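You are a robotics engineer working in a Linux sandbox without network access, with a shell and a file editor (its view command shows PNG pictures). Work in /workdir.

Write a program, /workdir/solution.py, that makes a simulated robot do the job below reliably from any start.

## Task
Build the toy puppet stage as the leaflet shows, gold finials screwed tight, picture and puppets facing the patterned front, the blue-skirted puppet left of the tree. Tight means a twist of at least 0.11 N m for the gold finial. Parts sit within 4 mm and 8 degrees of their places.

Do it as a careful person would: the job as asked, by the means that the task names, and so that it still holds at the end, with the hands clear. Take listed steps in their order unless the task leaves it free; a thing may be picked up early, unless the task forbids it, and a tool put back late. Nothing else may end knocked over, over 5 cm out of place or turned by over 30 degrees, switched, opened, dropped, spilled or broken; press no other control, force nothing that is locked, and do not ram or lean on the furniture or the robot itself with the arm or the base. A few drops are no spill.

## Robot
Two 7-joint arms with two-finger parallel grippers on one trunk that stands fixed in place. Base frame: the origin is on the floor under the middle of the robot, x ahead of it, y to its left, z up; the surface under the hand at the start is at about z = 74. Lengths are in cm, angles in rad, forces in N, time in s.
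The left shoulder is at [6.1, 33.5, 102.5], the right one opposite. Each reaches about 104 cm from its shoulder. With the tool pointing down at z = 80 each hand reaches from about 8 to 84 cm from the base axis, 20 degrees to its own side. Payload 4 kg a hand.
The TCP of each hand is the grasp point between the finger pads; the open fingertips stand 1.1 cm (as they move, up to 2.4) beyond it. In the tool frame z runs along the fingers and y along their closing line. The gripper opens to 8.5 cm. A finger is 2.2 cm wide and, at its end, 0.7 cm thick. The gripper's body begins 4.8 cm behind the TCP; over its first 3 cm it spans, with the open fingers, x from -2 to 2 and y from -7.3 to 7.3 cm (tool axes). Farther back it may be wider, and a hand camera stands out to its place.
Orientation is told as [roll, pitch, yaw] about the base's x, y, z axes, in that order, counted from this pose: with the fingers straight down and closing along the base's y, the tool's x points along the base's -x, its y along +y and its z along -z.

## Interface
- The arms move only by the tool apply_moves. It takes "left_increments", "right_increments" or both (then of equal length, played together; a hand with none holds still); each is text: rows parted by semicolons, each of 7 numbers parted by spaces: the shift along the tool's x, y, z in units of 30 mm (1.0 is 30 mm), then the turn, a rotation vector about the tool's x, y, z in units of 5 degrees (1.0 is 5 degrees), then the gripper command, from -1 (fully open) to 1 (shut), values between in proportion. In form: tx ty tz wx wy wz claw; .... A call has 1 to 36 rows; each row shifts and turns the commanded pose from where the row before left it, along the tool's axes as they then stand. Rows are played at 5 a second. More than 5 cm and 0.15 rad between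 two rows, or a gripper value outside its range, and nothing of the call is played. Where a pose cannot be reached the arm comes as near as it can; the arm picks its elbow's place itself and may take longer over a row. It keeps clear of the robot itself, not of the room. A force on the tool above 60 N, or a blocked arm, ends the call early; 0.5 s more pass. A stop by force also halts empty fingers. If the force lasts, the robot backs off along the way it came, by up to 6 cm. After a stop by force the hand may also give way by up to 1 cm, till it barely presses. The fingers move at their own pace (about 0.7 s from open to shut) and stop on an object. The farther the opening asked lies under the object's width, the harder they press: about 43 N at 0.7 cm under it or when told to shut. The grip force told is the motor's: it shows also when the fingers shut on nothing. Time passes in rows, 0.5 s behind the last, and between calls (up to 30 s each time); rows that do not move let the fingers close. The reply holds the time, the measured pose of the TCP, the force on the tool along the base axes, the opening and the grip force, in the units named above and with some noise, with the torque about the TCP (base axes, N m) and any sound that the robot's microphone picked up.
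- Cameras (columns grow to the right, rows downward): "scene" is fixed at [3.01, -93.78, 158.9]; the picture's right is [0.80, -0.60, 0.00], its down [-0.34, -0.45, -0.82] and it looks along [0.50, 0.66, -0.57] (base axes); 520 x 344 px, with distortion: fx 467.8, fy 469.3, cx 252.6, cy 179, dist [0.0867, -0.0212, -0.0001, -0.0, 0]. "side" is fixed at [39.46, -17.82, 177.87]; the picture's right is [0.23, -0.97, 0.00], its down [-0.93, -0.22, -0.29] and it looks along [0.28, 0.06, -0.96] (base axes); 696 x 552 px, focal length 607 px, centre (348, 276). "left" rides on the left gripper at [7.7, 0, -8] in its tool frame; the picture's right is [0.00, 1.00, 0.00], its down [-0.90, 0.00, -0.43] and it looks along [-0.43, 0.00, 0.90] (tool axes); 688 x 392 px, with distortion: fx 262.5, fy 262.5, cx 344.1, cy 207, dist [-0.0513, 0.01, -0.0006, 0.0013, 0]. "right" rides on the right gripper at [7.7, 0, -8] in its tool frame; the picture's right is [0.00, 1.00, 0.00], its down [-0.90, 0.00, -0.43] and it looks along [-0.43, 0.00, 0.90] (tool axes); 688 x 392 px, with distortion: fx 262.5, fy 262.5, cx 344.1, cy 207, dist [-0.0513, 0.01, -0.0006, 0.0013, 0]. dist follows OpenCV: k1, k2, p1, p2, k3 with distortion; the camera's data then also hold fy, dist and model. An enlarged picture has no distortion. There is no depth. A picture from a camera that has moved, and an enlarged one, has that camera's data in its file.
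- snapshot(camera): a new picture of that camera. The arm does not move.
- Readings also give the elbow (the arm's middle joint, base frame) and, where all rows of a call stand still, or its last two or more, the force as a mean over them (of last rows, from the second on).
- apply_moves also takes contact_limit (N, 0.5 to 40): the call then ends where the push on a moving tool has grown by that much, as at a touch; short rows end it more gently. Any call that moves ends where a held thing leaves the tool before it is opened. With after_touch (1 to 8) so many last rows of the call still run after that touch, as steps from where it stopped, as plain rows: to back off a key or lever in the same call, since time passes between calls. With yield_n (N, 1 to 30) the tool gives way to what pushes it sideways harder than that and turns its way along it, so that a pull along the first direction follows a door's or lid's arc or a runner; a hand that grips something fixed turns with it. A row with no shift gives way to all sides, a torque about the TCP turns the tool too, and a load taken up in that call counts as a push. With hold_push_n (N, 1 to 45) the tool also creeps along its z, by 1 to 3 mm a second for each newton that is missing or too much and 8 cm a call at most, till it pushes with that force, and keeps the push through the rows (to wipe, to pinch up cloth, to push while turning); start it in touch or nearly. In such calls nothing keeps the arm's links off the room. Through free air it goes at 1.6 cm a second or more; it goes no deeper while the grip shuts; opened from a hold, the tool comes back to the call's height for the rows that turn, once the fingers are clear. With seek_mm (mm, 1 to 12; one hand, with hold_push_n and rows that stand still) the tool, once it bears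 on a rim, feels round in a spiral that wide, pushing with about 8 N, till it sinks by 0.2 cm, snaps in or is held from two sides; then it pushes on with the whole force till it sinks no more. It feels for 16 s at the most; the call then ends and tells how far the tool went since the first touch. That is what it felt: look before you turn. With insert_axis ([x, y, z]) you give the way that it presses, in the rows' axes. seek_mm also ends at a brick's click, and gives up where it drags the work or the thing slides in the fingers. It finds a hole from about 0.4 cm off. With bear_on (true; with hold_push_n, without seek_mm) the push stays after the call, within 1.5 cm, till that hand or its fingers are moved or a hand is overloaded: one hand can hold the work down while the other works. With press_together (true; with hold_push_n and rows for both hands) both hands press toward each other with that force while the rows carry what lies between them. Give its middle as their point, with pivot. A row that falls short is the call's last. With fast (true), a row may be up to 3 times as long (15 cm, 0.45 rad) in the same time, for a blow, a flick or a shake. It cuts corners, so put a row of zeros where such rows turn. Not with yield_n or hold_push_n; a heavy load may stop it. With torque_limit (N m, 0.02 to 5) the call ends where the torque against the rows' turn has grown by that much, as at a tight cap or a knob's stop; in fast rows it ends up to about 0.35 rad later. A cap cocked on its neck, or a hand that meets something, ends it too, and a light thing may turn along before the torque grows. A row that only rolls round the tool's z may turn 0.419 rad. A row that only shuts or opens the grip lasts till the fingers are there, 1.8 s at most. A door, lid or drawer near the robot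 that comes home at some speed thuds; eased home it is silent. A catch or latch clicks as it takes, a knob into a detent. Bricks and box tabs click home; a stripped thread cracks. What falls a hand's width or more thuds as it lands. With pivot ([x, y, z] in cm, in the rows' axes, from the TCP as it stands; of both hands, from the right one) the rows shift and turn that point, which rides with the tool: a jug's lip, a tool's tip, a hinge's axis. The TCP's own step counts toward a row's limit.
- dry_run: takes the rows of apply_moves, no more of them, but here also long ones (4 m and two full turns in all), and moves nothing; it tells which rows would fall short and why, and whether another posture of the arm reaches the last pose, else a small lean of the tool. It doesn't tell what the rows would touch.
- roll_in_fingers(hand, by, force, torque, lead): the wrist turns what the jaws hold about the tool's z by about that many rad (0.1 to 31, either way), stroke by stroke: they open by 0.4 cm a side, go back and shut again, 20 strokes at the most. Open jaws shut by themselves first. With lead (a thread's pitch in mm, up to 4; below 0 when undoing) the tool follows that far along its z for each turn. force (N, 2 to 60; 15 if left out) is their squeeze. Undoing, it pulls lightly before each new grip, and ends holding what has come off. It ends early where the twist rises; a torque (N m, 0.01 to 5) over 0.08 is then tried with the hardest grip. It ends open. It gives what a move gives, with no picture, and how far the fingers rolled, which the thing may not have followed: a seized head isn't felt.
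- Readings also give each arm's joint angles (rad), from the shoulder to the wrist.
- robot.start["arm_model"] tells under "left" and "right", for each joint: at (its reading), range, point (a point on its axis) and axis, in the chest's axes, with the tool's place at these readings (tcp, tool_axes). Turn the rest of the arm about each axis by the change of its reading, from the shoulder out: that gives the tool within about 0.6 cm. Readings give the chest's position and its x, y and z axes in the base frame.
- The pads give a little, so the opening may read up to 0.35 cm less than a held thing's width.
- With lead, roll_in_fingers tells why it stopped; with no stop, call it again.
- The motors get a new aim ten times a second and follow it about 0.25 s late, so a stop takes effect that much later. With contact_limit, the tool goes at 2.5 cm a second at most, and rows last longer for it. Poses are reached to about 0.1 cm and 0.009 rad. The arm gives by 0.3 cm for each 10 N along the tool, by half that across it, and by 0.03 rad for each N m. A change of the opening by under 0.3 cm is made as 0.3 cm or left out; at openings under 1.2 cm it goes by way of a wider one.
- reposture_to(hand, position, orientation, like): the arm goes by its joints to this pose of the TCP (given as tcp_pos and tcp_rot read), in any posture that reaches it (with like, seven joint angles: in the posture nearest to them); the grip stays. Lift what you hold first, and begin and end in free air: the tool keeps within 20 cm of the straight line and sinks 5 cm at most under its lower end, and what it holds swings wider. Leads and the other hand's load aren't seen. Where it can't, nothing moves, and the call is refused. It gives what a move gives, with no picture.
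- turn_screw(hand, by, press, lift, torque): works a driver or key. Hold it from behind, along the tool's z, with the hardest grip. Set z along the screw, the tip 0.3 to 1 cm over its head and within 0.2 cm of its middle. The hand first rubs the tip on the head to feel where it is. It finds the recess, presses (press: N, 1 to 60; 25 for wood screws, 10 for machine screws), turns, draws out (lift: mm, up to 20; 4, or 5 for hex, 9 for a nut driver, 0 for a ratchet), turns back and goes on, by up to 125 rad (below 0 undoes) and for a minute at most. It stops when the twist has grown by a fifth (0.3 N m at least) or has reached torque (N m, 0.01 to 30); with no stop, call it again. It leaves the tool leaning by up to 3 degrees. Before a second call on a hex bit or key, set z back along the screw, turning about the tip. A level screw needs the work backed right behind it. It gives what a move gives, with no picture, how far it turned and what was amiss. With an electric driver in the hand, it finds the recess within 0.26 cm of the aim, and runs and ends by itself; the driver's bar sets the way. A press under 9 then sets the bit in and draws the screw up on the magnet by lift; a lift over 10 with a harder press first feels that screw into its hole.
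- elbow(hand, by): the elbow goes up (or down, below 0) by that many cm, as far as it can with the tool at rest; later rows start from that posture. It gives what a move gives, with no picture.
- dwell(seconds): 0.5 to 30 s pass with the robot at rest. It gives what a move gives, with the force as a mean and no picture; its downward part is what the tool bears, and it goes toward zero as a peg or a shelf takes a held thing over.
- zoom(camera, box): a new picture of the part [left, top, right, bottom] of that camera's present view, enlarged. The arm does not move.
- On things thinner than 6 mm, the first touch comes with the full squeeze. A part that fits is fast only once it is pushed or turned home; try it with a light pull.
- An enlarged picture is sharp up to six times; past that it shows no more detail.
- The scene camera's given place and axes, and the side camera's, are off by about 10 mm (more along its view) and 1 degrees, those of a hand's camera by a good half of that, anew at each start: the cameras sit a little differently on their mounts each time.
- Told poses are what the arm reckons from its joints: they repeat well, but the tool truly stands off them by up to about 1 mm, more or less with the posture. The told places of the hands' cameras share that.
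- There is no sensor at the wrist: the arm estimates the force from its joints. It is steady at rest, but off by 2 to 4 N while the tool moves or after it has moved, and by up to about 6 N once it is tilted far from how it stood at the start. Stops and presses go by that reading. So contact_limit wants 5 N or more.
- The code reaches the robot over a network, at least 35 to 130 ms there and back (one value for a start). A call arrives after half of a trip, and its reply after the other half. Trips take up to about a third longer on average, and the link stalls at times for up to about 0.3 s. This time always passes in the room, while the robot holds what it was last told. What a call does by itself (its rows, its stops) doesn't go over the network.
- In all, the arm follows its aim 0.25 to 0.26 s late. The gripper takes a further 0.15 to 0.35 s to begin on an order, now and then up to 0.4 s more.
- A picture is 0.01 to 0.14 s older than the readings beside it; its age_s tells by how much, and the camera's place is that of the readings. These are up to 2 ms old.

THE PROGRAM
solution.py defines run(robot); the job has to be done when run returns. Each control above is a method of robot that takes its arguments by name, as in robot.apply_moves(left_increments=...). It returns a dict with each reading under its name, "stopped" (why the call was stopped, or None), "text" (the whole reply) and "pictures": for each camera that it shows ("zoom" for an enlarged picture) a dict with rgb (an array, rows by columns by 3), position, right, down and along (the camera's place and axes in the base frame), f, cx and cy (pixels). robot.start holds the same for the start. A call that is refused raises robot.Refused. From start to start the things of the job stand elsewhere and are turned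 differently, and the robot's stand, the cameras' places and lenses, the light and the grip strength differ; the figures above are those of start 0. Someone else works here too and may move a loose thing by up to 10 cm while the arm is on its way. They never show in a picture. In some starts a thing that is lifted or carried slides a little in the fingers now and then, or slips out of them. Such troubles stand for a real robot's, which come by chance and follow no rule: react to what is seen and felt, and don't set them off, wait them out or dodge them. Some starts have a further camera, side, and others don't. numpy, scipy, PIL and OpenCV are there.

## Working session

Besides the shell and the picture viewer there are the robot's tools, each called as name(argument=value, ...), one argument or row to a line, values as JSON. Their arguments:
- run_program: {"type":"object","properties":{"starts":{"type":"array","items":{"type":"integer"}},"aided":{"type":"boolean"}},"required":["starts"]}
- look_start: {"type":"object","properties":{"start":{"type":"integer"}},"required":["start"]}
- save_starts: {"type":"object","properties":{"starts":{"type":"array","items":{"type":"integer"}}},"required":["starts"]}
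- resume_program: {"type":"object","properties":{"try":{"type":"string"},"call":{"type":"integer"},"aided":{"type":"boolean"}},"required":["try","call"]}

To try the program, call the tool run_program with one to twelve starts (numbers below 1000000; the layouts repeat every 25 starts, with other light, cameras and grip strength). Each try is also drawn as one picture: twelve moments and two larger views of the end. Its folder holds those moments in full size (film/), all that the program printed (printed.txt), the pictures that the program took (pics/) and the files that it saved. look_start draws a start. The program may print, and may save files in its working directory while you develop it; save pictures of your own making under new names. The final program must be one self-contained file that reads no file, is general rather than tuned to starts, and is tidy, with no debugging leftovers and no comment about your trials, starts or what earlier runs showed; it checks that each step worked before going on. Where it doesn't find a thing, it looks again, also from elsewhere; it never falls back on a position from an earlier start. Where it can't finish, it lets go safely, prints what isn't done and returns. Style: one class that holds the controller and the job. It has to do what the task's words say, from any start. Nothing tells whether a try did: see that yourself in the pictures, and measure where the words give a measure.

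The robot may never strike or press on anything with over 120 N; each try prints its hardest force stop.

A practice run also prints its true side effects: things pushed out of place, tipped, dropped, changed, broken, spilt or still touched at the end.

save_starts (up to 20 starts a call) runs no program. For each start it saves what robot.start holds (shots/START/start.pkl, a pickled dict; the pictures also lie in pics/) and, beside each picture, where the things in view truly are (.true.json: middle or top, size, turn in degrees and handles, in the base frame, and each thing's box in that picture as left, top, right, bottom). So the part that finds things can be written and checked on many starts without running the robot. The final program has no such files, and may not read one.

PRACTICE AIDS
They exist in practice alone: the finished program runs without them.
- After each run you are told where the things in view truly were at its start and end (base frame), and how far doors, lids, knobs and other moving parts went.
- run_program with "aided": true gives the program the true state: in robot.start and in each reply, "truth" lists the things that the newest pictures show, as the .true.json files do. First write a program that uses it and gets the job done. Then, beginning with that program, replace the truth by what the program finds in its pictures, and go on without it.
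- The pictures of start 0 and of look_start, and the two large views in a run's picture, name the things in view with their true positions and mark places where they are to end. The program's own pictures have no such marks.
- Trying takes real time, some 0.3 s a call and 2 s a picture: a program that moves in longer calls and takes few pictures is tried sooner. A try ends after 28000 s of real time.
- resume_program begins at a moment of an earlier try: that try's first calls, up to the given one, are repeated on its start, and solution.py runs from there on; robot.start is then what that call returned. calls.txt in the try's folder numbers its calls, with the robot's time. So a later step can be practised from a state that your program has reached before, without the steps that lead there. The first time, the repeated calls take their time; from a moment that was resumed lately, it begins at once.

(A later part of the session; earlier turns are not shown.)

```bash
cd /workdir; cat work/src/c_seeing.py
```

```text
# --------------------------------------------------------------------------------- seeing

def tones(colours):
    logs = np.log(colours + 0.06)
    return np.stack([logs[..., 0] - logs[..., 1], logs[..., 1] - logs[..., 2], logs.mean(-1)], -1)


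def likeness(tone, colour):
    """From 0 to 1: how well tones suit a colour."""
    misfit = (((tone - TONE[colour]) / SPREAD[colour]) ** 2).sum(-1)
    return 1 / (1 + (misfit / 3.5) ** 3)


def camera_of(picture):
    axes = np.transpose([picture["right"], picture["down"], picture["along"]])
    return pose(picture["position"], Rotation.from_matrix(axes).as_matrix())


def project(view, points):
    """Column, row and depth of points in a picture."""
    local = (points - view.pose[:3, 3]) @ view.pose[:3, :3]
    depth = local[..., 2]
    scale = view.f / np.maximum(depth, 0.5)
    return local[..., 0] * scale + view.cx, local[..., 1] * scale + view.cy, depth


def rays_of(view, columns, rows):
    local = np.c_[(columns - view.cx) / view.f, (rows - view.cy) / view.f, np.ones(len(rows))]
    return unit(local) @ view.pose[:3, :3].T


def pixels(view, points):
    """The pixels that points fall on, and whether the picture shows them past the robot."""
    column, row, depth = project(view, points)
    height, width = view.cover.shape
    inside = (column > 3) & (column < width - 4) & (row > 3) & (row < height - 4) & (depth > 2)
    row, column = (np.where(inside, value + 0.5, 0).astype(int) for value in (row, column))
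    return row, column, inside & (view.cover[row, column] > depth)


def table_grey(view, rgb):
    """The bare table's colour, which all colours in that camera's pictures are taken against."""
    row, column, seen = pixels(view, grid(np.arange(52, 80), np.arange(-50, 35), [TABLE_Z]))
    colours = np.float64(rgb[row[seen], column[seen]])
    tint = np.ptp(np.log(colours + 10), axis=1)
    return np.median(colours[tint <= np.median(tint)], 0)


def ball_depth(eye, rays, balls):
    """How far rays go before they meet one of the robot's balls."""
    centres, radii = np.float32(balls[:, :3] - eye), np.float32(balls[:, 3] * 1.1 + 0.1)
    span, middle = norm(centres, axis=1), unit(rays.mean(0))
    cone = np.arccos(np.clip((rays @ middle).min(), -1, 1))
    near = (span > radii + 1.2) & (np.arccos(np.clip(unit(centres) @ middle, -1, 1))
                                   < cone + 1.6 * radii / span)
    along = np.float32(rays) @ centres[near].T
    met = (along > 0) & (along ** 2 > (span ** 2 - radii ** 2)[near])
    return np.where(met, along, np.inf).min(1, initial=np.inf)


def robot_cover(view, balls, size):
    """The depth at which the robot's own links block each pixel."""
    rows, columns = (np.arange(2, side, 5) for side in size)
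    rays = rays_of(view, *grid(rows, columns).T[::-1])
    depth = ball_depth(view.pose[:3, 3], rays, balls) * (rays @ view.pose[:3, 2])
    return cv2.resize(np.float32(depth.reshape(len(rows), -1)), size[::-1],
                      interpolation=cv2.INTER_NEAREST)


def colour_maps(view):
    if view.maps is None:
        tone = tones(cv2.GaussianBlur(view.image, (0, 0), 0.7))
        view.maps = np.array([likeness(tone, k) for k in range(len(COLOURS))], np.float16)
    return view.maps


def template(form, frame, view, level=None, count=160):
    """Points of a part's look from a camera: in its colours within, not in them just outside.

    Whatever lies under the height `level` is taken as hidden in a socket.
    """
    eye = view.pose[:3, 3]
    ahead = unit(place(frame, form.middle) - eye)
    across = unit(np.cross(ahead, Z + 0.01 * X))
    lens = Record(pose=pose(eye, np.c_[across, np.cross(ahead, across), ahead]), cx=0, cy=0,
                  f=norm(place(frame, form.middle) - eye) / form.grain)
    column, row, _ = project(lens, place(frame, form.corners))
    axes = [np.arange(max(v.min(), -45) - 1.5, min(v.max(), 45) + 2) for v in (column, row)]
    size = [len(axis) for axis in axes]
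    rays = rays_of(lens, *grid(*axes).T)
    depth, hit = cast(form, place(inv(frame), eye), rays @ frame[:3, :3])
    inside = np.isfinite(depth)
    depth[~inside] = 0
    if level is not None:
        inside &= eye[2] + rays[:, 2] * depth > level
    colour = np.where(inside, form.colour[hit] + 1, 0)
    near_colour, near_depth = (
        cv2.dilate((value * inside).astype(np.float32).reshape(size), np.ones((3, 3))).ravel()
        for value in (colour, depth))
    colour = np.where(inside, colour, near_colour).astype(int) - 1
    inner = inside & ~form.hole[hit]
    weight = np.where(inner, np.maximum(np.bincount(colour[inner], minlength=len(COLOURS)),
                                        10)[colour] ** -0.4, 0)
    ring = ~inside & (colour >= 0)
    weight = weight / (weight.sum() + 1e-9) - 0.7 * ring / max(ring.sum(), 1)
    order = np.lexsort((np.random.default_rng(0).random(len(weight)), weight))
    total = np.cumsum(np.abs(weight[order]))
    picked = order[np.searchsorted(total, (np.arange(count) + 0.5) / count * total[-1])]
    points = eye + rays[picked] * np.where(inside, depth, near_depth)[picked, None]
    return Record(points=place(inv(frame), points), colour=colour[picked],
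                  weight=np.sign(weight[picked]) * total[-1] / count)


def copies(frame, offsets):
    frames = np.repeat(frame[None], len(offsets), 0)
    frames[:, :3, 3] += offsets
    return frames


def agreement(views, templates, frames):
    """How well the pictures bear out each of several poses of a part: about 0 to 1."""
    score, shown = 0, 0
    for view, look in zip(views, templates):
        points = look.points @ frames[:, :3, :3].transpose(0, 2, 1) + frames[:, None, :3, 3]
        row, column, seen = pixels(view, points)
        score = score + (colour_maps(view)[look.colour, row, column] * seen) @ look.weight
        shown = shown + seen @ np.maximum(look.weight, 0)
    return score / np.maximum(shown, 0.6)


def match(form, views, frames, shifts, axis, level=None):
    """The best pose among `frames` moved by `shifts`, refined by turning about `axis`."""
    def best_of(templates, trials):
        scores = agreement(views, templates, trials)
        return scores.max(), trials[scores.argmax()]

    def looks(frame):
        return [template(form, frame, view, level) for view in views]

    nearby = grid(spaced(2, 1), spaced(2, 1)) @ square_to(axis)
    found = sorted((best_of(looks(frame), copies(frame, shifts)) for frame in frames),
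                   key=lambda entry: -entry[0])[:3]
    for k, (score, frame) in enumerate(found):
        for step in (0.7 * form.grain, 0.3 * form.grain):
            twists = spaced(2, 1) * step / form.radius * 1.5
            trials = [copies(about(place(frame, form.middle), twist * axis) @ frame,
                             nearby * step) for twist in twists]
            score, frame = best_of(looks(frame), np.vstack(trials))
        found[k] = score, frame
    return max(found, key=lambda entry: entry[0])


def home_in(form, views, frame):
    """Improves a rough pose in all six freedoms, by the pictures' colours alone."""
    draws = np.random.default_rng(0).normal(size=(6, 300, 6)) * np.repeat([1, 1.5 / form.radius], 3)
    for steps in draws * np.geomspace(1, 0.2, 6)[:, None, None]:
        centred, looks = frame @ pose(form.middle), [template(form, frame, view) for view in views]
        trials = centred @ np.array([nudge(step) for step in steps]) @ pose(-form.middle)
        step = steps[np.argsort(-agreement(views, looks, trials))[:8]].mean(0)
        frame = centred @ nudge(step) @ pose(-form.middle)
    return frame


def heat_map(form, views, rest, places):
    """The turns of a resting part, and how well each suits the pictures at each of many places."""
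    middle, count = places.mean(0), int(np.clip(10 * form.radius, 60, 160))
    frames, heat = [pose(rotation=turn(yaw * Z)) @ resting(form, rest) for yaw in form.yaws], []
    for frame in frames:
        looks = [template(form, shifted(frame, middle), view, None, count) for view in views]
        heat.append(agreement(views, looks, copies(frame, places)))
    return frames, np.array(heat)


def likely_places(form, views, rest, places, count):
    """The few of many places, each with a turn, that look most like a part resting there."""
    (frames, heat), peaks = heat_map(form, views, rest, places), []
    for _ in range(count):
        k, best = np.unravel_index(heat.argmax(), heat.shape)
        peaks.append(shifted(frames[k], places[best]))
        heat[:, norm(places - places[best], axis=1) < 4 + 0.3 * form.radius] = -9
    return peaks


def likely_turns(form, views, rests, places):
    """The ways in which a part may well lie near a known place."""
    options = [(row.max(), shifted(frame, places[row.argmax()])) for rest in rests
               for frame, row in zip(*heat_map(form, views, rest, places))]
    options.sort(key=lambda option: -option[0])
    return [frame for score, frame in options[:24] if score >= options[0][0] - 0.15]


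def masked(view, parts):
    """A picture without the places that some parts take up in it."""
    cover = view.cover.copy()
    for part in parts:
        column, row, depth = project(view, place(part.pose, part.form.corners))
        if depth.min() > 2:
            cv2.fillConvexPoly(cover, cv2.convexHull(np.int32(np.c_[column, row] + 0.5)), 0)
    return Record(**{**vars(view), "cover": cover})


def blocked(eye, points, parts, margin=0.2):
    """Which points a camera cannot see for the parts in front of them."""
    reach, rays = norm(points - eye, axis=1), unit(points - eye)
    hidden = np.zeros(len(points), bool)
    for part in parts:
        near = norm(np.cross(rays, place(part.pose, part.form.middle) - eye), axis=1)
        near = near < part.form.radius
        if near.any():
            depth, _ = cast(part.form, place(inv(part.pose), eye), rays[near] @ part.pose[:3, :3])
            hidden[near] |= depth < reach[near] - margin
    return hidden


def doubt(sights):
    """How unsure a point's place over the table is, when it is seen along some lines."""
    sights = np.reshape(sights, (-1, 3))
    known = np.diag([0.02, 0.02, 0.1]) + len(sights) * np.eye(3) - sights.T @ sights
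    return np.sqrt(np.trace(inv(known)[:2, :2]))


def outline(part, view, parts):
    """Visible points of a part's outline, with the outward normal and inner colour of each."""
    form, eye = part.form, place(inv(part.pose), view.pose[:3, 3])
    facing = form.sides[..., :3] @ eye + form.sides[..., 3] > 0
    edges = np.flatnonzero(facing[:, 0] != facing[:, 1])
    start, span = form.ends[edges, 0], form.ends[edges, 1] - form.ends[edges, 0]
    spacing = max(0.1, 5 * norm(eye - form.middle) / view.f)
    counts = np.ceil(norm(span, axis=1) / spacing).astype(int)
    of = np.repeat(np.arange(len(edges)), counts)
    share = (np.arange(len(of)) - (np.cumsum(counts) - counts)[of] + 0.5) / counts[of]
    points, owner = start[of] + share[:, None] * span[of], form.owner[edges][of]
    length = norm(np.cross(span[of], unit(points - eye)), axis=1) / counts[of]
    normal = unit(np.cross(span[of], points - eye))
    normal *= np.sign((normal * form.sides[edges, :, :3].sum(1)[of]).sum(1))[:, None]
    rounded = np.abs(normal) * form.rounding[owner]
    points -= normal * (rounded.sum(1) - norm(rounded, axis=1))[:, None]
    normal[form.hole[owner]] *= -1
    keep = np.flatnonzero(pixels(view, place(part.pose, points))[2] & (length > 0.02))
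    keep = keep[~blocked(view.pose[:3, 3], place(part.pose, points[keep]), parts)]
    (depth, beside), (inner_depth, inner) = (
        cast(form, eye, unit(points[keep] + offset * normal[keep] - eye)) for offset in (0.07, -0.12))
    colour, hole = form.colour[owner[keep]], form.hole[owner[keep]] | form.hole[beside]
    seam = np.isfinite(depth) & ((form.colour[beside] == colour) & ~hole | form.vague[beside])
    keep = keep[~seam & np.isfinite(inner_depth) & (form.colour[inner] == colour) & ~form.vague[inner]]
    return Record(points=place(part.pose, points[keep]), length=length[keep],
                  normal=normal[keep] @ part.pose[:3, :3].T, colour=form.colour[owner[keep]])


def find_edges(view, edge, reach):
    """Adds to each outline point the offsets and strengths of the three best edges near it."""
    column, row, depth = project(view, edge.points)
    normal = edge.normal @ view.pose[:3, :2]
    scale = view.f / (depth * norm(normal, axis=1))
    step = max(0.6, reach * np.median(scale) / 16)
    normal, offsets = unit(normal), spaced(20, 1) * step
    image = cv2.GaussianBlur(view.image, (0, 0), max(0.7, 0.6 * step))
    profile = 0
    for aside in (-2, 0, 2):
        at = [centre[:, None] + normal[:, k, None] * offsets + sign * aside * normal[:, 1 - k, None]
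              for k, centre, sign in ((0, column, 1), (1, row, -1))]
        profile = profile + cv2.remap(image, *np.float32(at), cv2.INTER_LINEAR,
                                      borderMode=cv2.BORDER_REPLICATE) / 3
    slope = norm(profile[:, 2:] - profile[:, :-2], axis=2) / (profile[:, 1:-1].mean(2) + 0.3)
    like = likeness(tones(profile), edge.colour[:, None])
    before, peak, after = slope[:, 1:-3], slope[:, 2:-2], slope[:, 3:-1]
    strength = np.tanh(peak / 0.25) * (0.1 + like[:, :-6]) * (1 - 0.6 * like[:, 6:])
    strength *= (peak > before) & (peak >= after)
    where = offsets[3:-3] + step * (after - before) / (2 * (2 * peak - before - after) + 1e-9)
    best = np.argsort(-strength, axis=1)[:, :3]
    edge.strength = np.take_along_axis(strength, best, 1)
    edge.offset = np.take_along_axis(where, best, 1) / scale[:, None] * (edge.strength > 0)
    edge.noise = np.hypot(0.02, 0.7 / scale)


def leverage(frame, edge):
    """How outline points move along their normals with a small motion of a frame."""
    arms = np.cross(edge.points - frame[:3, 3], edge.normal)
    return np.c_[edge.normal @ frame[:3, :3], arms @ frame[:3, :3]]


def nudge(step):
    return pose(step[:3], turn(step[3:]))


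def in_view(part, view):
    column, row, depth = project(view, place(part.pose, part.form.middle))
    height, width = view.cover.shape
    margin = 1.5 * part.form.radius * view.f / max(depth - part.form.radius, 1)
    return -margin < column < width + margin and -margin < row < height + margin


def fit(freedoms, views, parts, reaches=(0.45, 0.18), mounts=None):
    """Moves parts so that their outlines lie on the pictures' edges.

    `freedoms` holds (group, frame, spreads): how far a group of parts may move together along
    and about the frame's axes. Each picture may be a little off by itself; with `mounts`, the
    cameras' places on the hands are fitted too. A part's `fit` tells how much of its visible
    outline was found, and its `seen` how long that outline is.
    """
    groups, frames, spreads = (list(column) for column in zip(*freedoms))
    member = {part.name: [any(other is part for other in group) for group in groups]
              for part in parts}
    moving = [part for part in parts if any(member[part.name])]
    spreads += [(0.08,) * 3 + (0.0015,) * 3] * len(views)
    spreads += [(0.7,) * 3 + (0.015,) * 3] * (2 if mounts else 0)
    stiffness = np.ravel(spreads) ** -2.0
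    moved = np.zeros(len(stiffness))
    for part in moving:
        part.fit = part.seen = 0.0
    for reach in reaches:
        edges = []
        for (v, view), (p, part) in itertools.product(enumerate(views), enumerate(moving)):
            edge = outline(part, view, parts) if in_view(part, view) else None
            if edge and len(edge.points):
                find_edges(view, edge, reach)
                slopes = np.zeros((len(edge.points), len(spreads), 6))
                for g in np.flatnonzero(member[part.name]):
                    slopes[:, g] = leverage(frames[g], edge)
                slopes[:, len(groups) + v] = -leverage(view.pose, edge)
                if mounts:
                    slopes[:, HANDS.index(view.hand) - 2] = slopes[:, len(groups) + v]
                worth = edge.length * 2 / (1 + edge.length.sum() / 8)
                edges.append((slopes.reshape(len(slopes), -1), edge.offset, edge.strength,
                              edge.noise, edge.length, worth, np.full(len(slopes), p)))
        if not edges:
            return
        slopes, offset, strength, noise, length, worth, owner = map(np.concatenate, zip(*edges))
        step = np.zeros(len(stiffness))
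        for blur in np.r_[reach * 0.6 * 0.72 ** np.arange(8), 0, 0]:
            width = np.hypot(blur, 1.5 * noise)[:, None]
            odds = strength * np.exp(-0.5 * ((offset - (slopes @ step)[:, None]) / width) ** 2)
            found = odds.sum(1) / (odds.sum(1) + 0.1)
            target = (odds * offset).sum(1) / (odds.sum(1) + 1e-12)
            weighted = slopes.T * (found * worth / (noise ** 2 + (blur / 3) ** 2))
            step = np.linalg.solve(weighted @ slopes + np.diag(stiffness),
                                   weighted @ target - stiffness * moved)
        moved += step
        steps = step.reshape(-1, 6)
        for g, group in enumerate(groups):
            change = frames[g] @ nudge(steps[g]) @ inv(frames[g])
            frames[g] = change @ frames[g]
            for part in group:
                part.pose = change @ part.pose
        for p, part in enumerate(moving):
            part.seen = length[owner == p].sum()
            part.fit = (found * length)[owner == p].sum() / (part.seen + 1)
        for v, view in enumerate(views):
            shared = steps[HANDS.index(view.hand) - 2] if mounts else 0
            view.pose = view.pose @ nudge(steps[len(groups) + v] + shared)
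        for k, hand in enumerate(HANDS if mounts else ()):
            mounts[hand] = mounts[hand] @ nudge(steps[k - 2])


def fluting(view, finial):
    """The ripple of light and shade round a finial's cone. Its phase turns with the flutes."""
    angles, radii = grid(np.arange(120) * np.pi / 60, np.linspace(0.4, 1.1, 12)).T
    cone = np.c_[radii * np.cos(angles), radii * np.sin(angles), 3.03 - 1.275 * radii]
    row, column, _ = pixels(view, finial.pose[:3, 3] + cone)
    shade = np.log(view.image[row, column].sum(1) + 0.1).reshape(120, -1)
    return np.fft.fft(shade, axis=0)[FLUTES - 2:FLUTES + 3]


def borne_out(parts):
    """The share of some fitted parts' outlines that was found; middling if little was in view."""
    return (sum(part.fit * part.seen for part in parts) + 1.5) / (sum(part.seen for part in parts) + 3)


def trial(part, frame, spreads, views, parts, reaches):
    """A copy of a part, fitted from a guessed pose and given a score by outline and colours."""
    guess = Record(**{**vars(part), "pose": frame})
    others = [item for item in parts if item is not part]
    fit([([guess], *spreads)], [Record(**vars(view)) for view in views], others + [guess], reaches)
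    looks = [template(part.form, guess.pose, view) for view in views]
    guess.score = guess.fit + agreement(views, looks, guess.pose[None])[0]
    return guess
```

```bash
cd /workdir; cat work/src/d_arm.py work/src/e_plan.py
```

```text
# ---------------------------------------------------------------------------- arm and hand

WIDEST = 8.5
CAMERA_AT = (7.7, 0, -8)
ROOMY = 4.0


def fingertip(opening):
    """How far the fingertips stand beyond the TCP."""
    return np.sqrt(5.71 ** 2 - (opening / 2 - 0.49) ** 2) - 3.2


def hand_balls(opening):
    """The gripper, its camera and the wrist as balls (x, y, z, radius) in the tool frame."""
    lean = np.arcsin((np.clip(opening, 0, WIDEST) / 2 - 0.49) / 5.71)
    swing = np.array([np.sin(lean), np.cos(lean)]) * 5.71
    shut = 0.72 - lean
    inner, outer = np.array([1.27, -7.66]), np.array([3.06, -8.3])
    knee = outer + 3.17 * np.array([np.cos(shut - 0.12), np.sin(shut - 0.12)])
    tip, face = fingertip(opening), opening / 2
    chains = [((face + 0.35, tip - 0.35), (face + 0.35, tip - 3.4), 6, (-0.75, 0, 0.75), 0.35),
              ((face + 0.85, tip - 1.3), (face + 0.95, tip - 4.2), 4, (-0.3, 0.3), 0.55),
              (outer + swing, knee, 6, (-0.65, 0.65), 0.72),
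              (inner + swing + (0.6, 0), inner + swing + (1, 0), 1, (-0.65, 0.65), 0.72),
              (inner + 0.85 * swing + (0.15, 0), inner, 5, (-1.4, 0, 1.4), 0.55),
              ((knee + outer) / 2, outer, 2, (-0.65, 0.65), 0.8)]
    balls = [(x, side * y, z, radius) for start, end, count, across, radius in chains
             for y, z in np.linspace(start, end, count) for x in across for side in SIDES]
    balls += [(0, y, -6.9, 2.1) for y in (-1.6, 1.6)]
    balls += [(0, 0, z, 3.9) for z in (-11, -14, -17, -20)]
    balls += [(0, 0, z, 4.7) for z in (-24, -27.5, -31)]
    balls += [(x, y, -10.1, 2) for x in (-4.2, 5.5, 8.2) for y in (-0.8, 0.8)]
    balls += [(5.9, y, -15.2, 2.1) for y in (-2.8, 0, 2.8)]
    return np.array(balls)


def arm_of(model, chest):
    """An arm's joints as twists in the base frame, with its shoulder and its links' lengths."""
    axes, points = unit(np.array(model["axis"])) @ chest[:3, :3].T, place(chest, model["point"])
    twists = np.zeros((7, 4, 4))
    twists[:, :3, :3], twists[:, :3, 3] = np.cross(np.eye(3), axes[:, None]), np.cross(points, axes)
    rotation = Rotation.from_matrix(np.transpose(model["tool_axes"])).as_matrix()
    low, high = np.transpose(model["range"])
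    arm = Record(at=np.array(model["at"]), low=low, high=high, twists=twists,
                 squares=twists @ twists, tool=chest @ pose(model["tcp"], rotation),
                 lines=np.stack([np.c_[points, np.ones(7)], np.c_[axes, np.zeros(7)]], 2))
    tool, points, axes = forward(arm, np.zeros(7))
    arm.upper, arm.lower, arm.hand = np.diff(np.r_[points[[1, 3, 5], 2], tool[2, 3]])
    arm.shoulder, arm.reach = np.r_[points[0, :2], points[1, 2]], arm.upper + arm.lower - 0.5
    arm.signs, arm.stretched = np.sign(axes[range(7), [2, 1] * 3 + [2]]), tool[:3, :3]
    return arm


def forward(arm, joints):
    """The tool's pose, and a point and the direction of each joint's axis."""
    angles = (joints - arm.at)[:, None, None]
    steps = np.eye(4) + np.sin(angles) * arm.twists + (1 - np.cos(angles)) * arm.squares
    frames = np.array(list(itertools.accumulate(steps, np.matmul)))
    lines = frames @ arm.lines
    return frames[-1] @ arm.tool, lines[:, :3, 0], lines[:, :3, 1]


def wrist_of(arm, tools):
    """From the shoulder to the wrist."""
    return tools[..., :3, 3] - arm.hand * tools[..., :3, 2] - arm.shoulder


def within_reach(arm, tool):
    """The pose, drawn level toward the shoulder if the arm is too short for it."""
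    wrist = wrist_of(arm, tool)
    spare = np.sqrt(max((arm.reach - 0.1) ** 2 - wrist[2] ** 2, 0)) - norm(wrist[:2])
    return shifted(tool, min(spare, 0) * unit(wrist * (1, 1, 0)))


def postures(arm, tool):
    """The joint angles that give a pose, with the elbow swung to various sides."""
    def angles(frames):
        return np.c_[np.arctan2(frames[:, 1, 2], frames[:, 0, 2]), np.arccos(frames[:, 2, 2]),
                     np.arctan2(frames[:, 2, 1], -frames[:, 2, 0])]

    wrist = wrist_of(arm, tool)
    span, ahead = min(norm(wrist), arm.reach), unit(wrist)
    out = np.clip((arm.upper ** 2 - arm.lower ** 2 + span ** 2) / (2 * span), 0, arm.upper - 0.1)
    aside, swings = unit(np.cross(Z, ahead)), spaced(1.2, 0.15)[:, None]
    elbows = out * ahead + np.sqrt(arm.upper ** 2 - out ** 2) * (
        np.cos(swings) * np.cross(ahead, aside) + np.sin(swings) * aside)
    first, second = unit(elbows), unit(span * ahead - elbows)
    hinge = unit(np.cross(first, second))
    upper, lower = (np.stack([np.cross(hinge, link), hinge, link], 2) for link in (first, second))
    joints = np.c_[angles(upper), np.arccos((first * second).sum(1)),
                   angles(lower.transpose(0, 2, 1) @ tool[:3, :3] @ arm.stretched.T)]
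    for first in (0, 4):
        flipped = joints.copy()
        flipped[:, first:first + 3] = joints[:, first:first + 3] * (1, -1, 1) + (np.pi, 0, np.pi)
        joints = np.vstack([joints, flipped])
    joints = (joints * arm.signs + np.pi) % (2 * np.pi) - np.pi
    return joints[((joints > arm.low + 0.12) & (joints < arm.high - 0.12)).all(1)]


def strain(arm, joints):
    """A cost for postures near the joints' stops, twisted, or with the elbow swung out or back."""
    room = np.minimum(joints - arm.low, arm.high - joints)[..., [0, 1, 2, 4, 5, 6]]
    twisted = np.maximum(np.abs(joints[..., [0, 2, 4]]) - (1.4, 1.0, 1.3), 0)
    return ((10 * np.maximum(0.5 - room, 0) ** 2).sum(-1) + twisted ** 2 @ (2, 2, 0.3)
            + 2 * (np.sin(joints[..., 1]) * np.sin(joints[..., 2])) ** 2
            + 8 * np.maximum(0.4 - joints[..., 1], 0) ** 2)


def easiest(arm, tool):
    """The posture of least strain for a pose, or None."""
    options = postures(arm, tool)
    return options[strain(arm, options).argmin()] if len(options) else None


def follow(arm, joints, path):
    """The postures in which an arm follows a path with the least motion.

    None if a joint would come to its stop, or whirl round near a singular posture.
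    """
    low = np.minimum(arm.low + 0.1, joints - 0.03)
    high = np.maximum(arm.high - 0.1, joints + 0.03)
    trail = []
    for goal in path:
        tool, points, axes = forward(arm, joints)
        error = np.r_[goal[:3, 3] - tool[:3, 3], 30 * turn_of(goal[:3, :3] @ tool[:3, :3].T)]
        slopes = np.c_[np.cross(axes, tool[:3, 3] - points), 30 * axes]
        step = slopes @ np.linalg.solve(slopes.T @ slopes + 0.5 * np.eye(6), error)
        joints = joints + step
        joints[3] = max(joints[3], 0.15)
        if ((joints < low) | (joints > high)).any() or norm(error) > 8 or norm(step[::2]) > 0.3:
            return None
        trail.append(joints)
    return np.array(trail)


def link_balls(arm, joints):
    """The upper arm and the forearm as balls in the base frame."""
    points = forward(arm, joints)[1]
    return np.vstack([np.linspace([*arm.shoulder, 6], [*points[3], 7], 8),
                      np.linspace([*points[3], 6.5], [*points[5], 5.5], 7)[1:]])


def carried(balls, tools):
    """Balls of the tool frame at each of several poses of the tool."""
    tools = np.reshape(tools, (-1, 4, 4))
    centres = balls[:, :3] @ tools[:, :3, :3].transpose(0, 2, 1) + tools[:, None, :3, 3]
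    return np.dstack([centres, np.tile(balls[:, 3], (len(tools), 1))])


def clearance(balls, parts):
    """For each set of balls, the least gap to the parts, up to what counts as roomy."""
    centres, radii = balls[..., :3].reshape(-1, 3), balls[..., 3].ravel()
    gaps = np.full(len(radii), ROOMY)
    for part in parts:
        local, form = place(inv(part.pose), centres), part.form
        outside = np.maximum(form.low.min(0) - local, local - form.high.max(0)).max(1)
        near = outside - radii < gaps
        if near.any():
            gaps[near] = np.minimum(gaps[near], distance(form, local[near]) - radii[near])
    return gaps.reshape(balls.shape[:-1]).min(-1)


def ball_gap(balls, others):
    """For each set of balls, the least gap to some other balls."""
    spans = (balls[..., :3] ** 2).sum(-1)[..., None] + (others[:, :3] ** 2).sum(1)
    spans = np.sqrt(np.maximum(spans - 2 * balls[..., :3] @ others[:, :3].T, 0))
    return (spans - balls[..., 3:] - others[:, 3]).min((-1, -2))


def paced(path, gaps, longest):
    """One pose a row along a path, slowly at its ends and where things are near."""
    lengths, angles = apart(path[:-1], path[1:])
    swept = lengths + 12 * angles
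    from_end = np.minimum(np.cumsum(swept), np.cumsum(swept[::-1])[::-1])
    stride = np.minimum(1.2 + 1.1 * np.maximum(gaps[1:], 0), 0.8 + 0.6 * from_end)
    rows = np.max([swept / stride, lengths / longest, angles / 0.14], 0)
    clock = np.r_[0, np.cumsum(rows + 1e-6)]
    marks = np.interp(np.linspace(0, clock[-1], int(clock[-1]) + 2)[1:], clock, range(len(path)))
    starts = np.minimum(marks.astype(int), len(path) - 2)
    return [between(path[k], path[k + 1], mark - k) for k, mark in zip(starts, marks)]
# ------------------------------------------------------------------------------- handling

def pinch(kind, tip, along, across, width, gap, cost):
    """A grip with the fingertips at a point of a part. gap is the room beside each open finger."""
    rotation = np.c_[np.cross(across, along), across, along]
    depth = 30 - cast(SHAPES[kind], tip - 30 * along, along[None])[0][0]
    return Record(pose=pose(tip - fingertip(width) * along, rotation), depth=np.clip(depth, 3, 8),
                  width=width, gap=gap, cost=cost)


def pinches(kind, closings, width, points, tilts, bites, lowest=-np.inf, best=0):
    """Ways to pinch a standing part, tilted from upright about the closing line.

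    The fingertips reach a bite beyond a point, but no lower than `lowest`. The first closing
    line, point and bite and the tilt `best` are liked most.
    """
    grips = []
    for (c, closing), (p, point), (b, bite), tilt, side in itertools.product(
            enumerate(closings), enumerate(np.array(points, float)), enumerate(bites),
            sorted({*tilts, *np.negative(tilts)}), SIDES):
        angle = np.radians(tilt)
        along = turn(angle * closing) @ -Z
        if abs(tilt) < 80:
            bite = min(bite, (point[2] - lowest - 1.1 * abs(np.sin(angle))) / np.cos(angle))
        grips.append(pinch(kind, point + bite * along, along, side * closing, width, 1.2,
                           abs(abs(tilt) - best) / 15 + c + 0.4 * p + 0.5 * b))
    return grips


def spare_pinches(part, frame, others):
    """Ways to pinch a fallen part from above, each as deep as the things round it allow."""
    down, bites, grips = -frame[2, :3], np.arange(1.5, -0.25, -0.1), []
    for k, (closing, width, point) in enumerate(FALLEN[part.kind].handles):
        closing = unit(np.cross(down, Z + 0.001 * X)) if closing is None else closing
        if abs(closing @ down) > 0.6:
            continue
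        straight = unit(down - closing * (closing @ down))
        balls = np.vstack([hand_balls(width + more) for more in (0, 2 * SMALL_GAP)])
        for tilt, side in itertools.product(np.radians(spaced(70, 10)), SIDES):
            along = turn(tilt * closing) @ straight
            tool = pinch(part.kind, point, along, side * closing, width, 0, 0).pose
            tools = copies(tool, bites[:, None] * along)
            free = ((clearance(carried(balls, frame @ tools), others) > 0.16)
                    & (clearance(carried(hand_balls(width + 0.5), tools),
                                 [Record(form=part.form, pose=np.eye(4))]) > 0))
            if free.any():
                bite = bites[free.argmax()]
                grips.append(pinch(part.kind, point + bite * along, along, side * closing, width,
                                   SMALL_GAP, 2 + 0.3 * k + tilt ** 2 + 2 * max(0.8 - bite, 0)))
    return grips


def takeover(held_at, width, options):
    """The best of some (cost, grip) options that a hand at a pose on the part leaves room for."""
    def swept(tool, width, gap):
        balls = np.vstack([hand_balls(width + more) for more in (0, 2 * gap)])
        return carried(balls, [tool @ pose(-back * Z) for back in (0, 1.5, 3, 6)])

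    giving, best = swept(held_at, width, SMALL_GAP), (np.inf, None)
    for cost, grip in options:
        if cost < best[0] - 0.3 and held_at[:3, 2] @ grip.pose[:3, 2] < 0.5:
            taking = swept(grip.pose, grip.width, grip.gap)
            room = min(*ball_gap(taking, giving[0]), *ball_gap(giving, taking[0]))
            if room > 0.5 and cost + max(2.5 - room, 0) < best[0]:
                best = cost + max(2.5 - room, 0), grip
    return best


def handling(tips, depth, grips, twins=1, hover=(0, 0, 3), short=0.0, inset=0.0):
    """How a kind of part goes in.

    Its tips sink by `depth` into their mouths, or stop `short` of that; each is aimed an `inset`
    toward the other. It looks the same in `twins` turns about z. It is first measured at `hover`
    from where the tips meet the mouths.
    """
    tips = np.array(tips, float)
    return Record(tips=tips, mouths=tips + depth * Z - inset * np.sign(tips) * Y, depth=depth,
                  grips=grips, twins=twins, hover=np.array(hover, float), short=short)


def both_ends(y, z):
    return [(0, y, z), (0, -y, z)]


def puppet_handling(kind):
    return handling([(0, 0, -1.77)], 1.77,
                    pinches(kind, [Y], 1.85, [(0, 0, 6.7)], (0, 15, 30, 45), [1.4], 5.15))


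HANDLING = {
    "post": handling([(0, 0, -1.7)], 1.7, pinches(
        "post", [Y, X], 2.0, [(0, 0, 9.5), (0, 0, 7), (0, 0, 12)], range(45, 136, 15), [1.8],
        best=45)),
    "backdrop": handling(both_ends(11.8, 0), 15, pinches(
        "backdrop", [X], 0.5, [(0, y, 14.8) for y in (0, 2, -2, 4, -4, 6, -6, 8, -8, 10, -10)],
        range(0, 61, 10), [3.8, 5, 6.2]), hover=(-3.5, 0, 1), inset=0.13),
    "gable": handling(both_ends(STUD_AT[1], 0), 2.8, pinches(
        "gable", [X], 1.3, [(0, 0, 3.7)], (0, 10, 20, 30, 40), [2], 1.85), twins=2),
    "finial": handling([(0, 0, 0)], 1.2, pinches(
        "finial", [Y], 2.5, [(0, 0, 1.4)], (0, 15, 30, 40, 50), [1], 0.3), twins=12, short=0.5),
    "trestle": handling([(0, 0, -1.7)], 1.7, pinches(
        "trestle", [Y], 1.4, [(0, 0, 2.3)], (0, 15, 30, 45), [2], 0.6), twins=2),
    "trunk": handling(both_ends(TRESTLE_AT[1], -1.35), 2.25, pinches(
        "trunk", [X], 3.3, [(0, 0, 0), (0, 3, 0), (0, -3, 0)], (0, 15, 30), [1.2], -1), twins=2,
        hover=(-2, 0, 2), inset=0.06),
    "tree": handling([(0, 0, -1.77)], 1.77, pinches(
        "tree", [X], 0.6, [(0, 0, 5.5)], (0, 15, 30, 45), [1.8])),
    "blue puppet": puppet_handling("blue puppet"), "red puppet": puppet_handling("red puppet"),
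}


def toppled(tilt, axis=Y, rolls=1, about_axis=Z):
    return [turn(np.radians(tilt) * axis) @ turn(k * 2 * np.pi / rolls * about_axis)
            for k in range(rolls)]


def fallen(rests, *handles):
    """The turns in which a fallen part may rest, and its handles: closing line, width and points.
    A round part has no closing line of its own."""
    return Record(rests=rests, round=handles[0][0] is None,
                  handles=[(closing, width, np.array(point, float))
                           for closing, width, points in handles for point in points])


def heights(*levels):
    return [level * Z for level in levels]


FALLEN_PUPPET = fallen(toppled(93, rolls=8), (None, 1.85, heights(6.7)), (None, 2.55, heights(1.1)))
FALLEN = {
    "post": fallen(toppled(90, rolls=4), *((closing, 2.0, heights(7.5, 10, 5, 12.5, 2.5))
                                           for closing in (X, Y))),
    "backdrop": fallen(toppled(0) + toppled(90, rolls=2), (X, 0.5, both_ends(10, 7.4))),
    "gable": fallen(toppled(0) + toppled(92), (Z, 1.6, both_ends(10.3, 0.8) + both_ends(12, 0.8))),
    "finial": fallen(toppled(0) + toppled(90), (None, 2.5, heights(0.9))),
    "trestle": fallen(toppled(90, X) + toppled(90) + toppled(180), (X, 4.4, heights(1.6)),
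                      (Y, 1.4, heights(1.2))),
    "trunk": fallen(toppled(0, rolls=8, about_axis=Y), *(
        (closing, width, [0 * Y, *both_ends(3.5, 0), *both_ends(7, 0)])
        for closing, width in ((X, 3.3), (Z, 2.8)))),
    "tree": fallen(toppled(90), (Y, 5.6, heights(2.9))),
    "blue puppet": FALLEN_PUPPET, "red puppet": FALLEN_PUPPET,
}

# The leaflet's steps: name, kind, place and turn on the floor, and what each tip goes into.
HALF_TURN = turn(np.pi * Z)
POSTS, TRESTLES = ("left post", "right post"), ("left trestle", "right trestle")
FINIALS = ("left finial", "right finial")
STEPS = [
    ("right post", "post", pose((POST_AT[0], -POST_AT[1], 0)), ["floor"]),
    ("left post", "post", pose((*POST_AT, 0), HALF_TURN), ["floor"]),
    ("backdrop", "backdrop", pose((POST_AT[0], 0, 0)), POSTS),
    ("gable", "gable", pose((POST_AT[0], 0, 15)), POSTS),
    ("right finial", "finial", pose((STUD_AT[0], -STUD_AT[1], 16.6)), ["right post"]),
    ("left finial", "finial", pose((*STUD_AT, 16.6)), ["left post"]),
    ("right trestle", "trestle", pose((TRESTLE_AT[0], -TRESTLE_AT[1], 0)), ["floor"]),
    ("left trestle", "trestle", pose((*TRESTLE_AT, 0)), ["floor"]),
    ("trunk", "trunk", pose((TRESTLE_AT[0], 0, 3.3)), TRESTLES),
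    ("tree", "tree", pose((TRESTLE_AT[0], 0, 4.7)), ["trunk"]),
    ("blue puppet", "blue puppet", pose((TRESTLE_AT[0], FIGURE_STEP, 4.7)), ["trunk"]),
    ("red puppet", "red puppet", pose((TRESTLE_AT[0], -FIGURE_STEP, 4.7)), ["trunk"]),
]

# Where parts stand in their holders. The three figures may take their sockets in any order.
FIGURES = ("tree", "red puppet", "blue puppet")
FIGURE_SOCKETS = [pose((-4.8, y, 0)) for y in (8.5, 0, -8.5)]
PACKINGS = {
    "floor": [{}],
    "post holder": [{"right post": pose((5, -5, 0)), "left post": pose((5, 5, 0), HALF_TURN),
                     "right trestle": pose((-5, -5, 0)), "left trestle": pose((-5, 5, 0))}],
    "figure holder": [{"backdrop": pose((5.95, 0, -1.8)), **dict(zip(order, FIGURE_SOCKETS))}
                      for order in itertools.permutations(FIGURES)],
}

# Room that the hands keep out of, from the floor's foot: the wall, and the cabinet with its fan.
ROOM = [block((36, 60), 150, (0, 150)), block((-17, 45), (61, 110), (0, 18)),
        block((-5, 36), (62, 110), (18, 65))]
TABLE = block((-26, 60), 150, (-10, 0))

# How far things may be from where they are thought to be: along and about a frame's axes.
SLIDING = (0.5, 0.5, 0.03, 0.001, 0.001, 0.06)
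RESTING = (0.06, 0.06, 0.02, 0.001, 0.001, 0.003)
STANDING = (0.04, 0.04, 0.02, 0.003, 0.003, 0.01)
SWAYING = (0.03, 0.03, 0.02, 0.012, 0.012, 0.01)
CENTRING = (0.3, 0.3, 0.01, 0.001, 0.001, 0.001)
LOOSE = (0.3, 0.3, 0.3, 0.04, 0.04, 0.06)
LYING = (0.5, 0.5, 0.15, 0.02, 0.02, 0.3)
LEANING = (0.5, 0.5, 0.5, 0.15, 0.15, 0.15)
ROLLING = (0.001, 0.001, 0.001, 0.001, 0.001, 0.12)
PINCHED = (0.4, 0.15, 0.4, 0.005, 0.08, 0.005)

SMALL_GAP = 0.7  # beside each finger, where there is little room
AWKWARD = 9  # the cost of a grip that is better handed over
LEVELS = np.array([0, 1.2, 2.3])  # on the table, against a board and on it
TOUCH = 6  # N
CROSSED = 2.2  # the doubt that is left by two good lines of sight
LEAD = 1.0  # of a long part's first tip over its second
STROKE_STEP, SHORT_STROKE = 0.14, 3  # rad, steps
LIGHT, FIRM = 0.4, 0.75  # squeezes; the light one slips round a finial at about 0.2 N m
ATTEMPTS = 5
MEETING_SPACE = (42, -12, 102), (57, 12, 112)
LOOKOUTS = [(0, 0, 0), (6, 10, 0), (6, -12, 0), (-4, 0, -8)]
TRIAL_OFFSETS = np.array([0 * X, 0 * X, X, -X, Y, -Y, *(1.4 * grid(SIDES, SIDES, [0]))]) * 0.07
```

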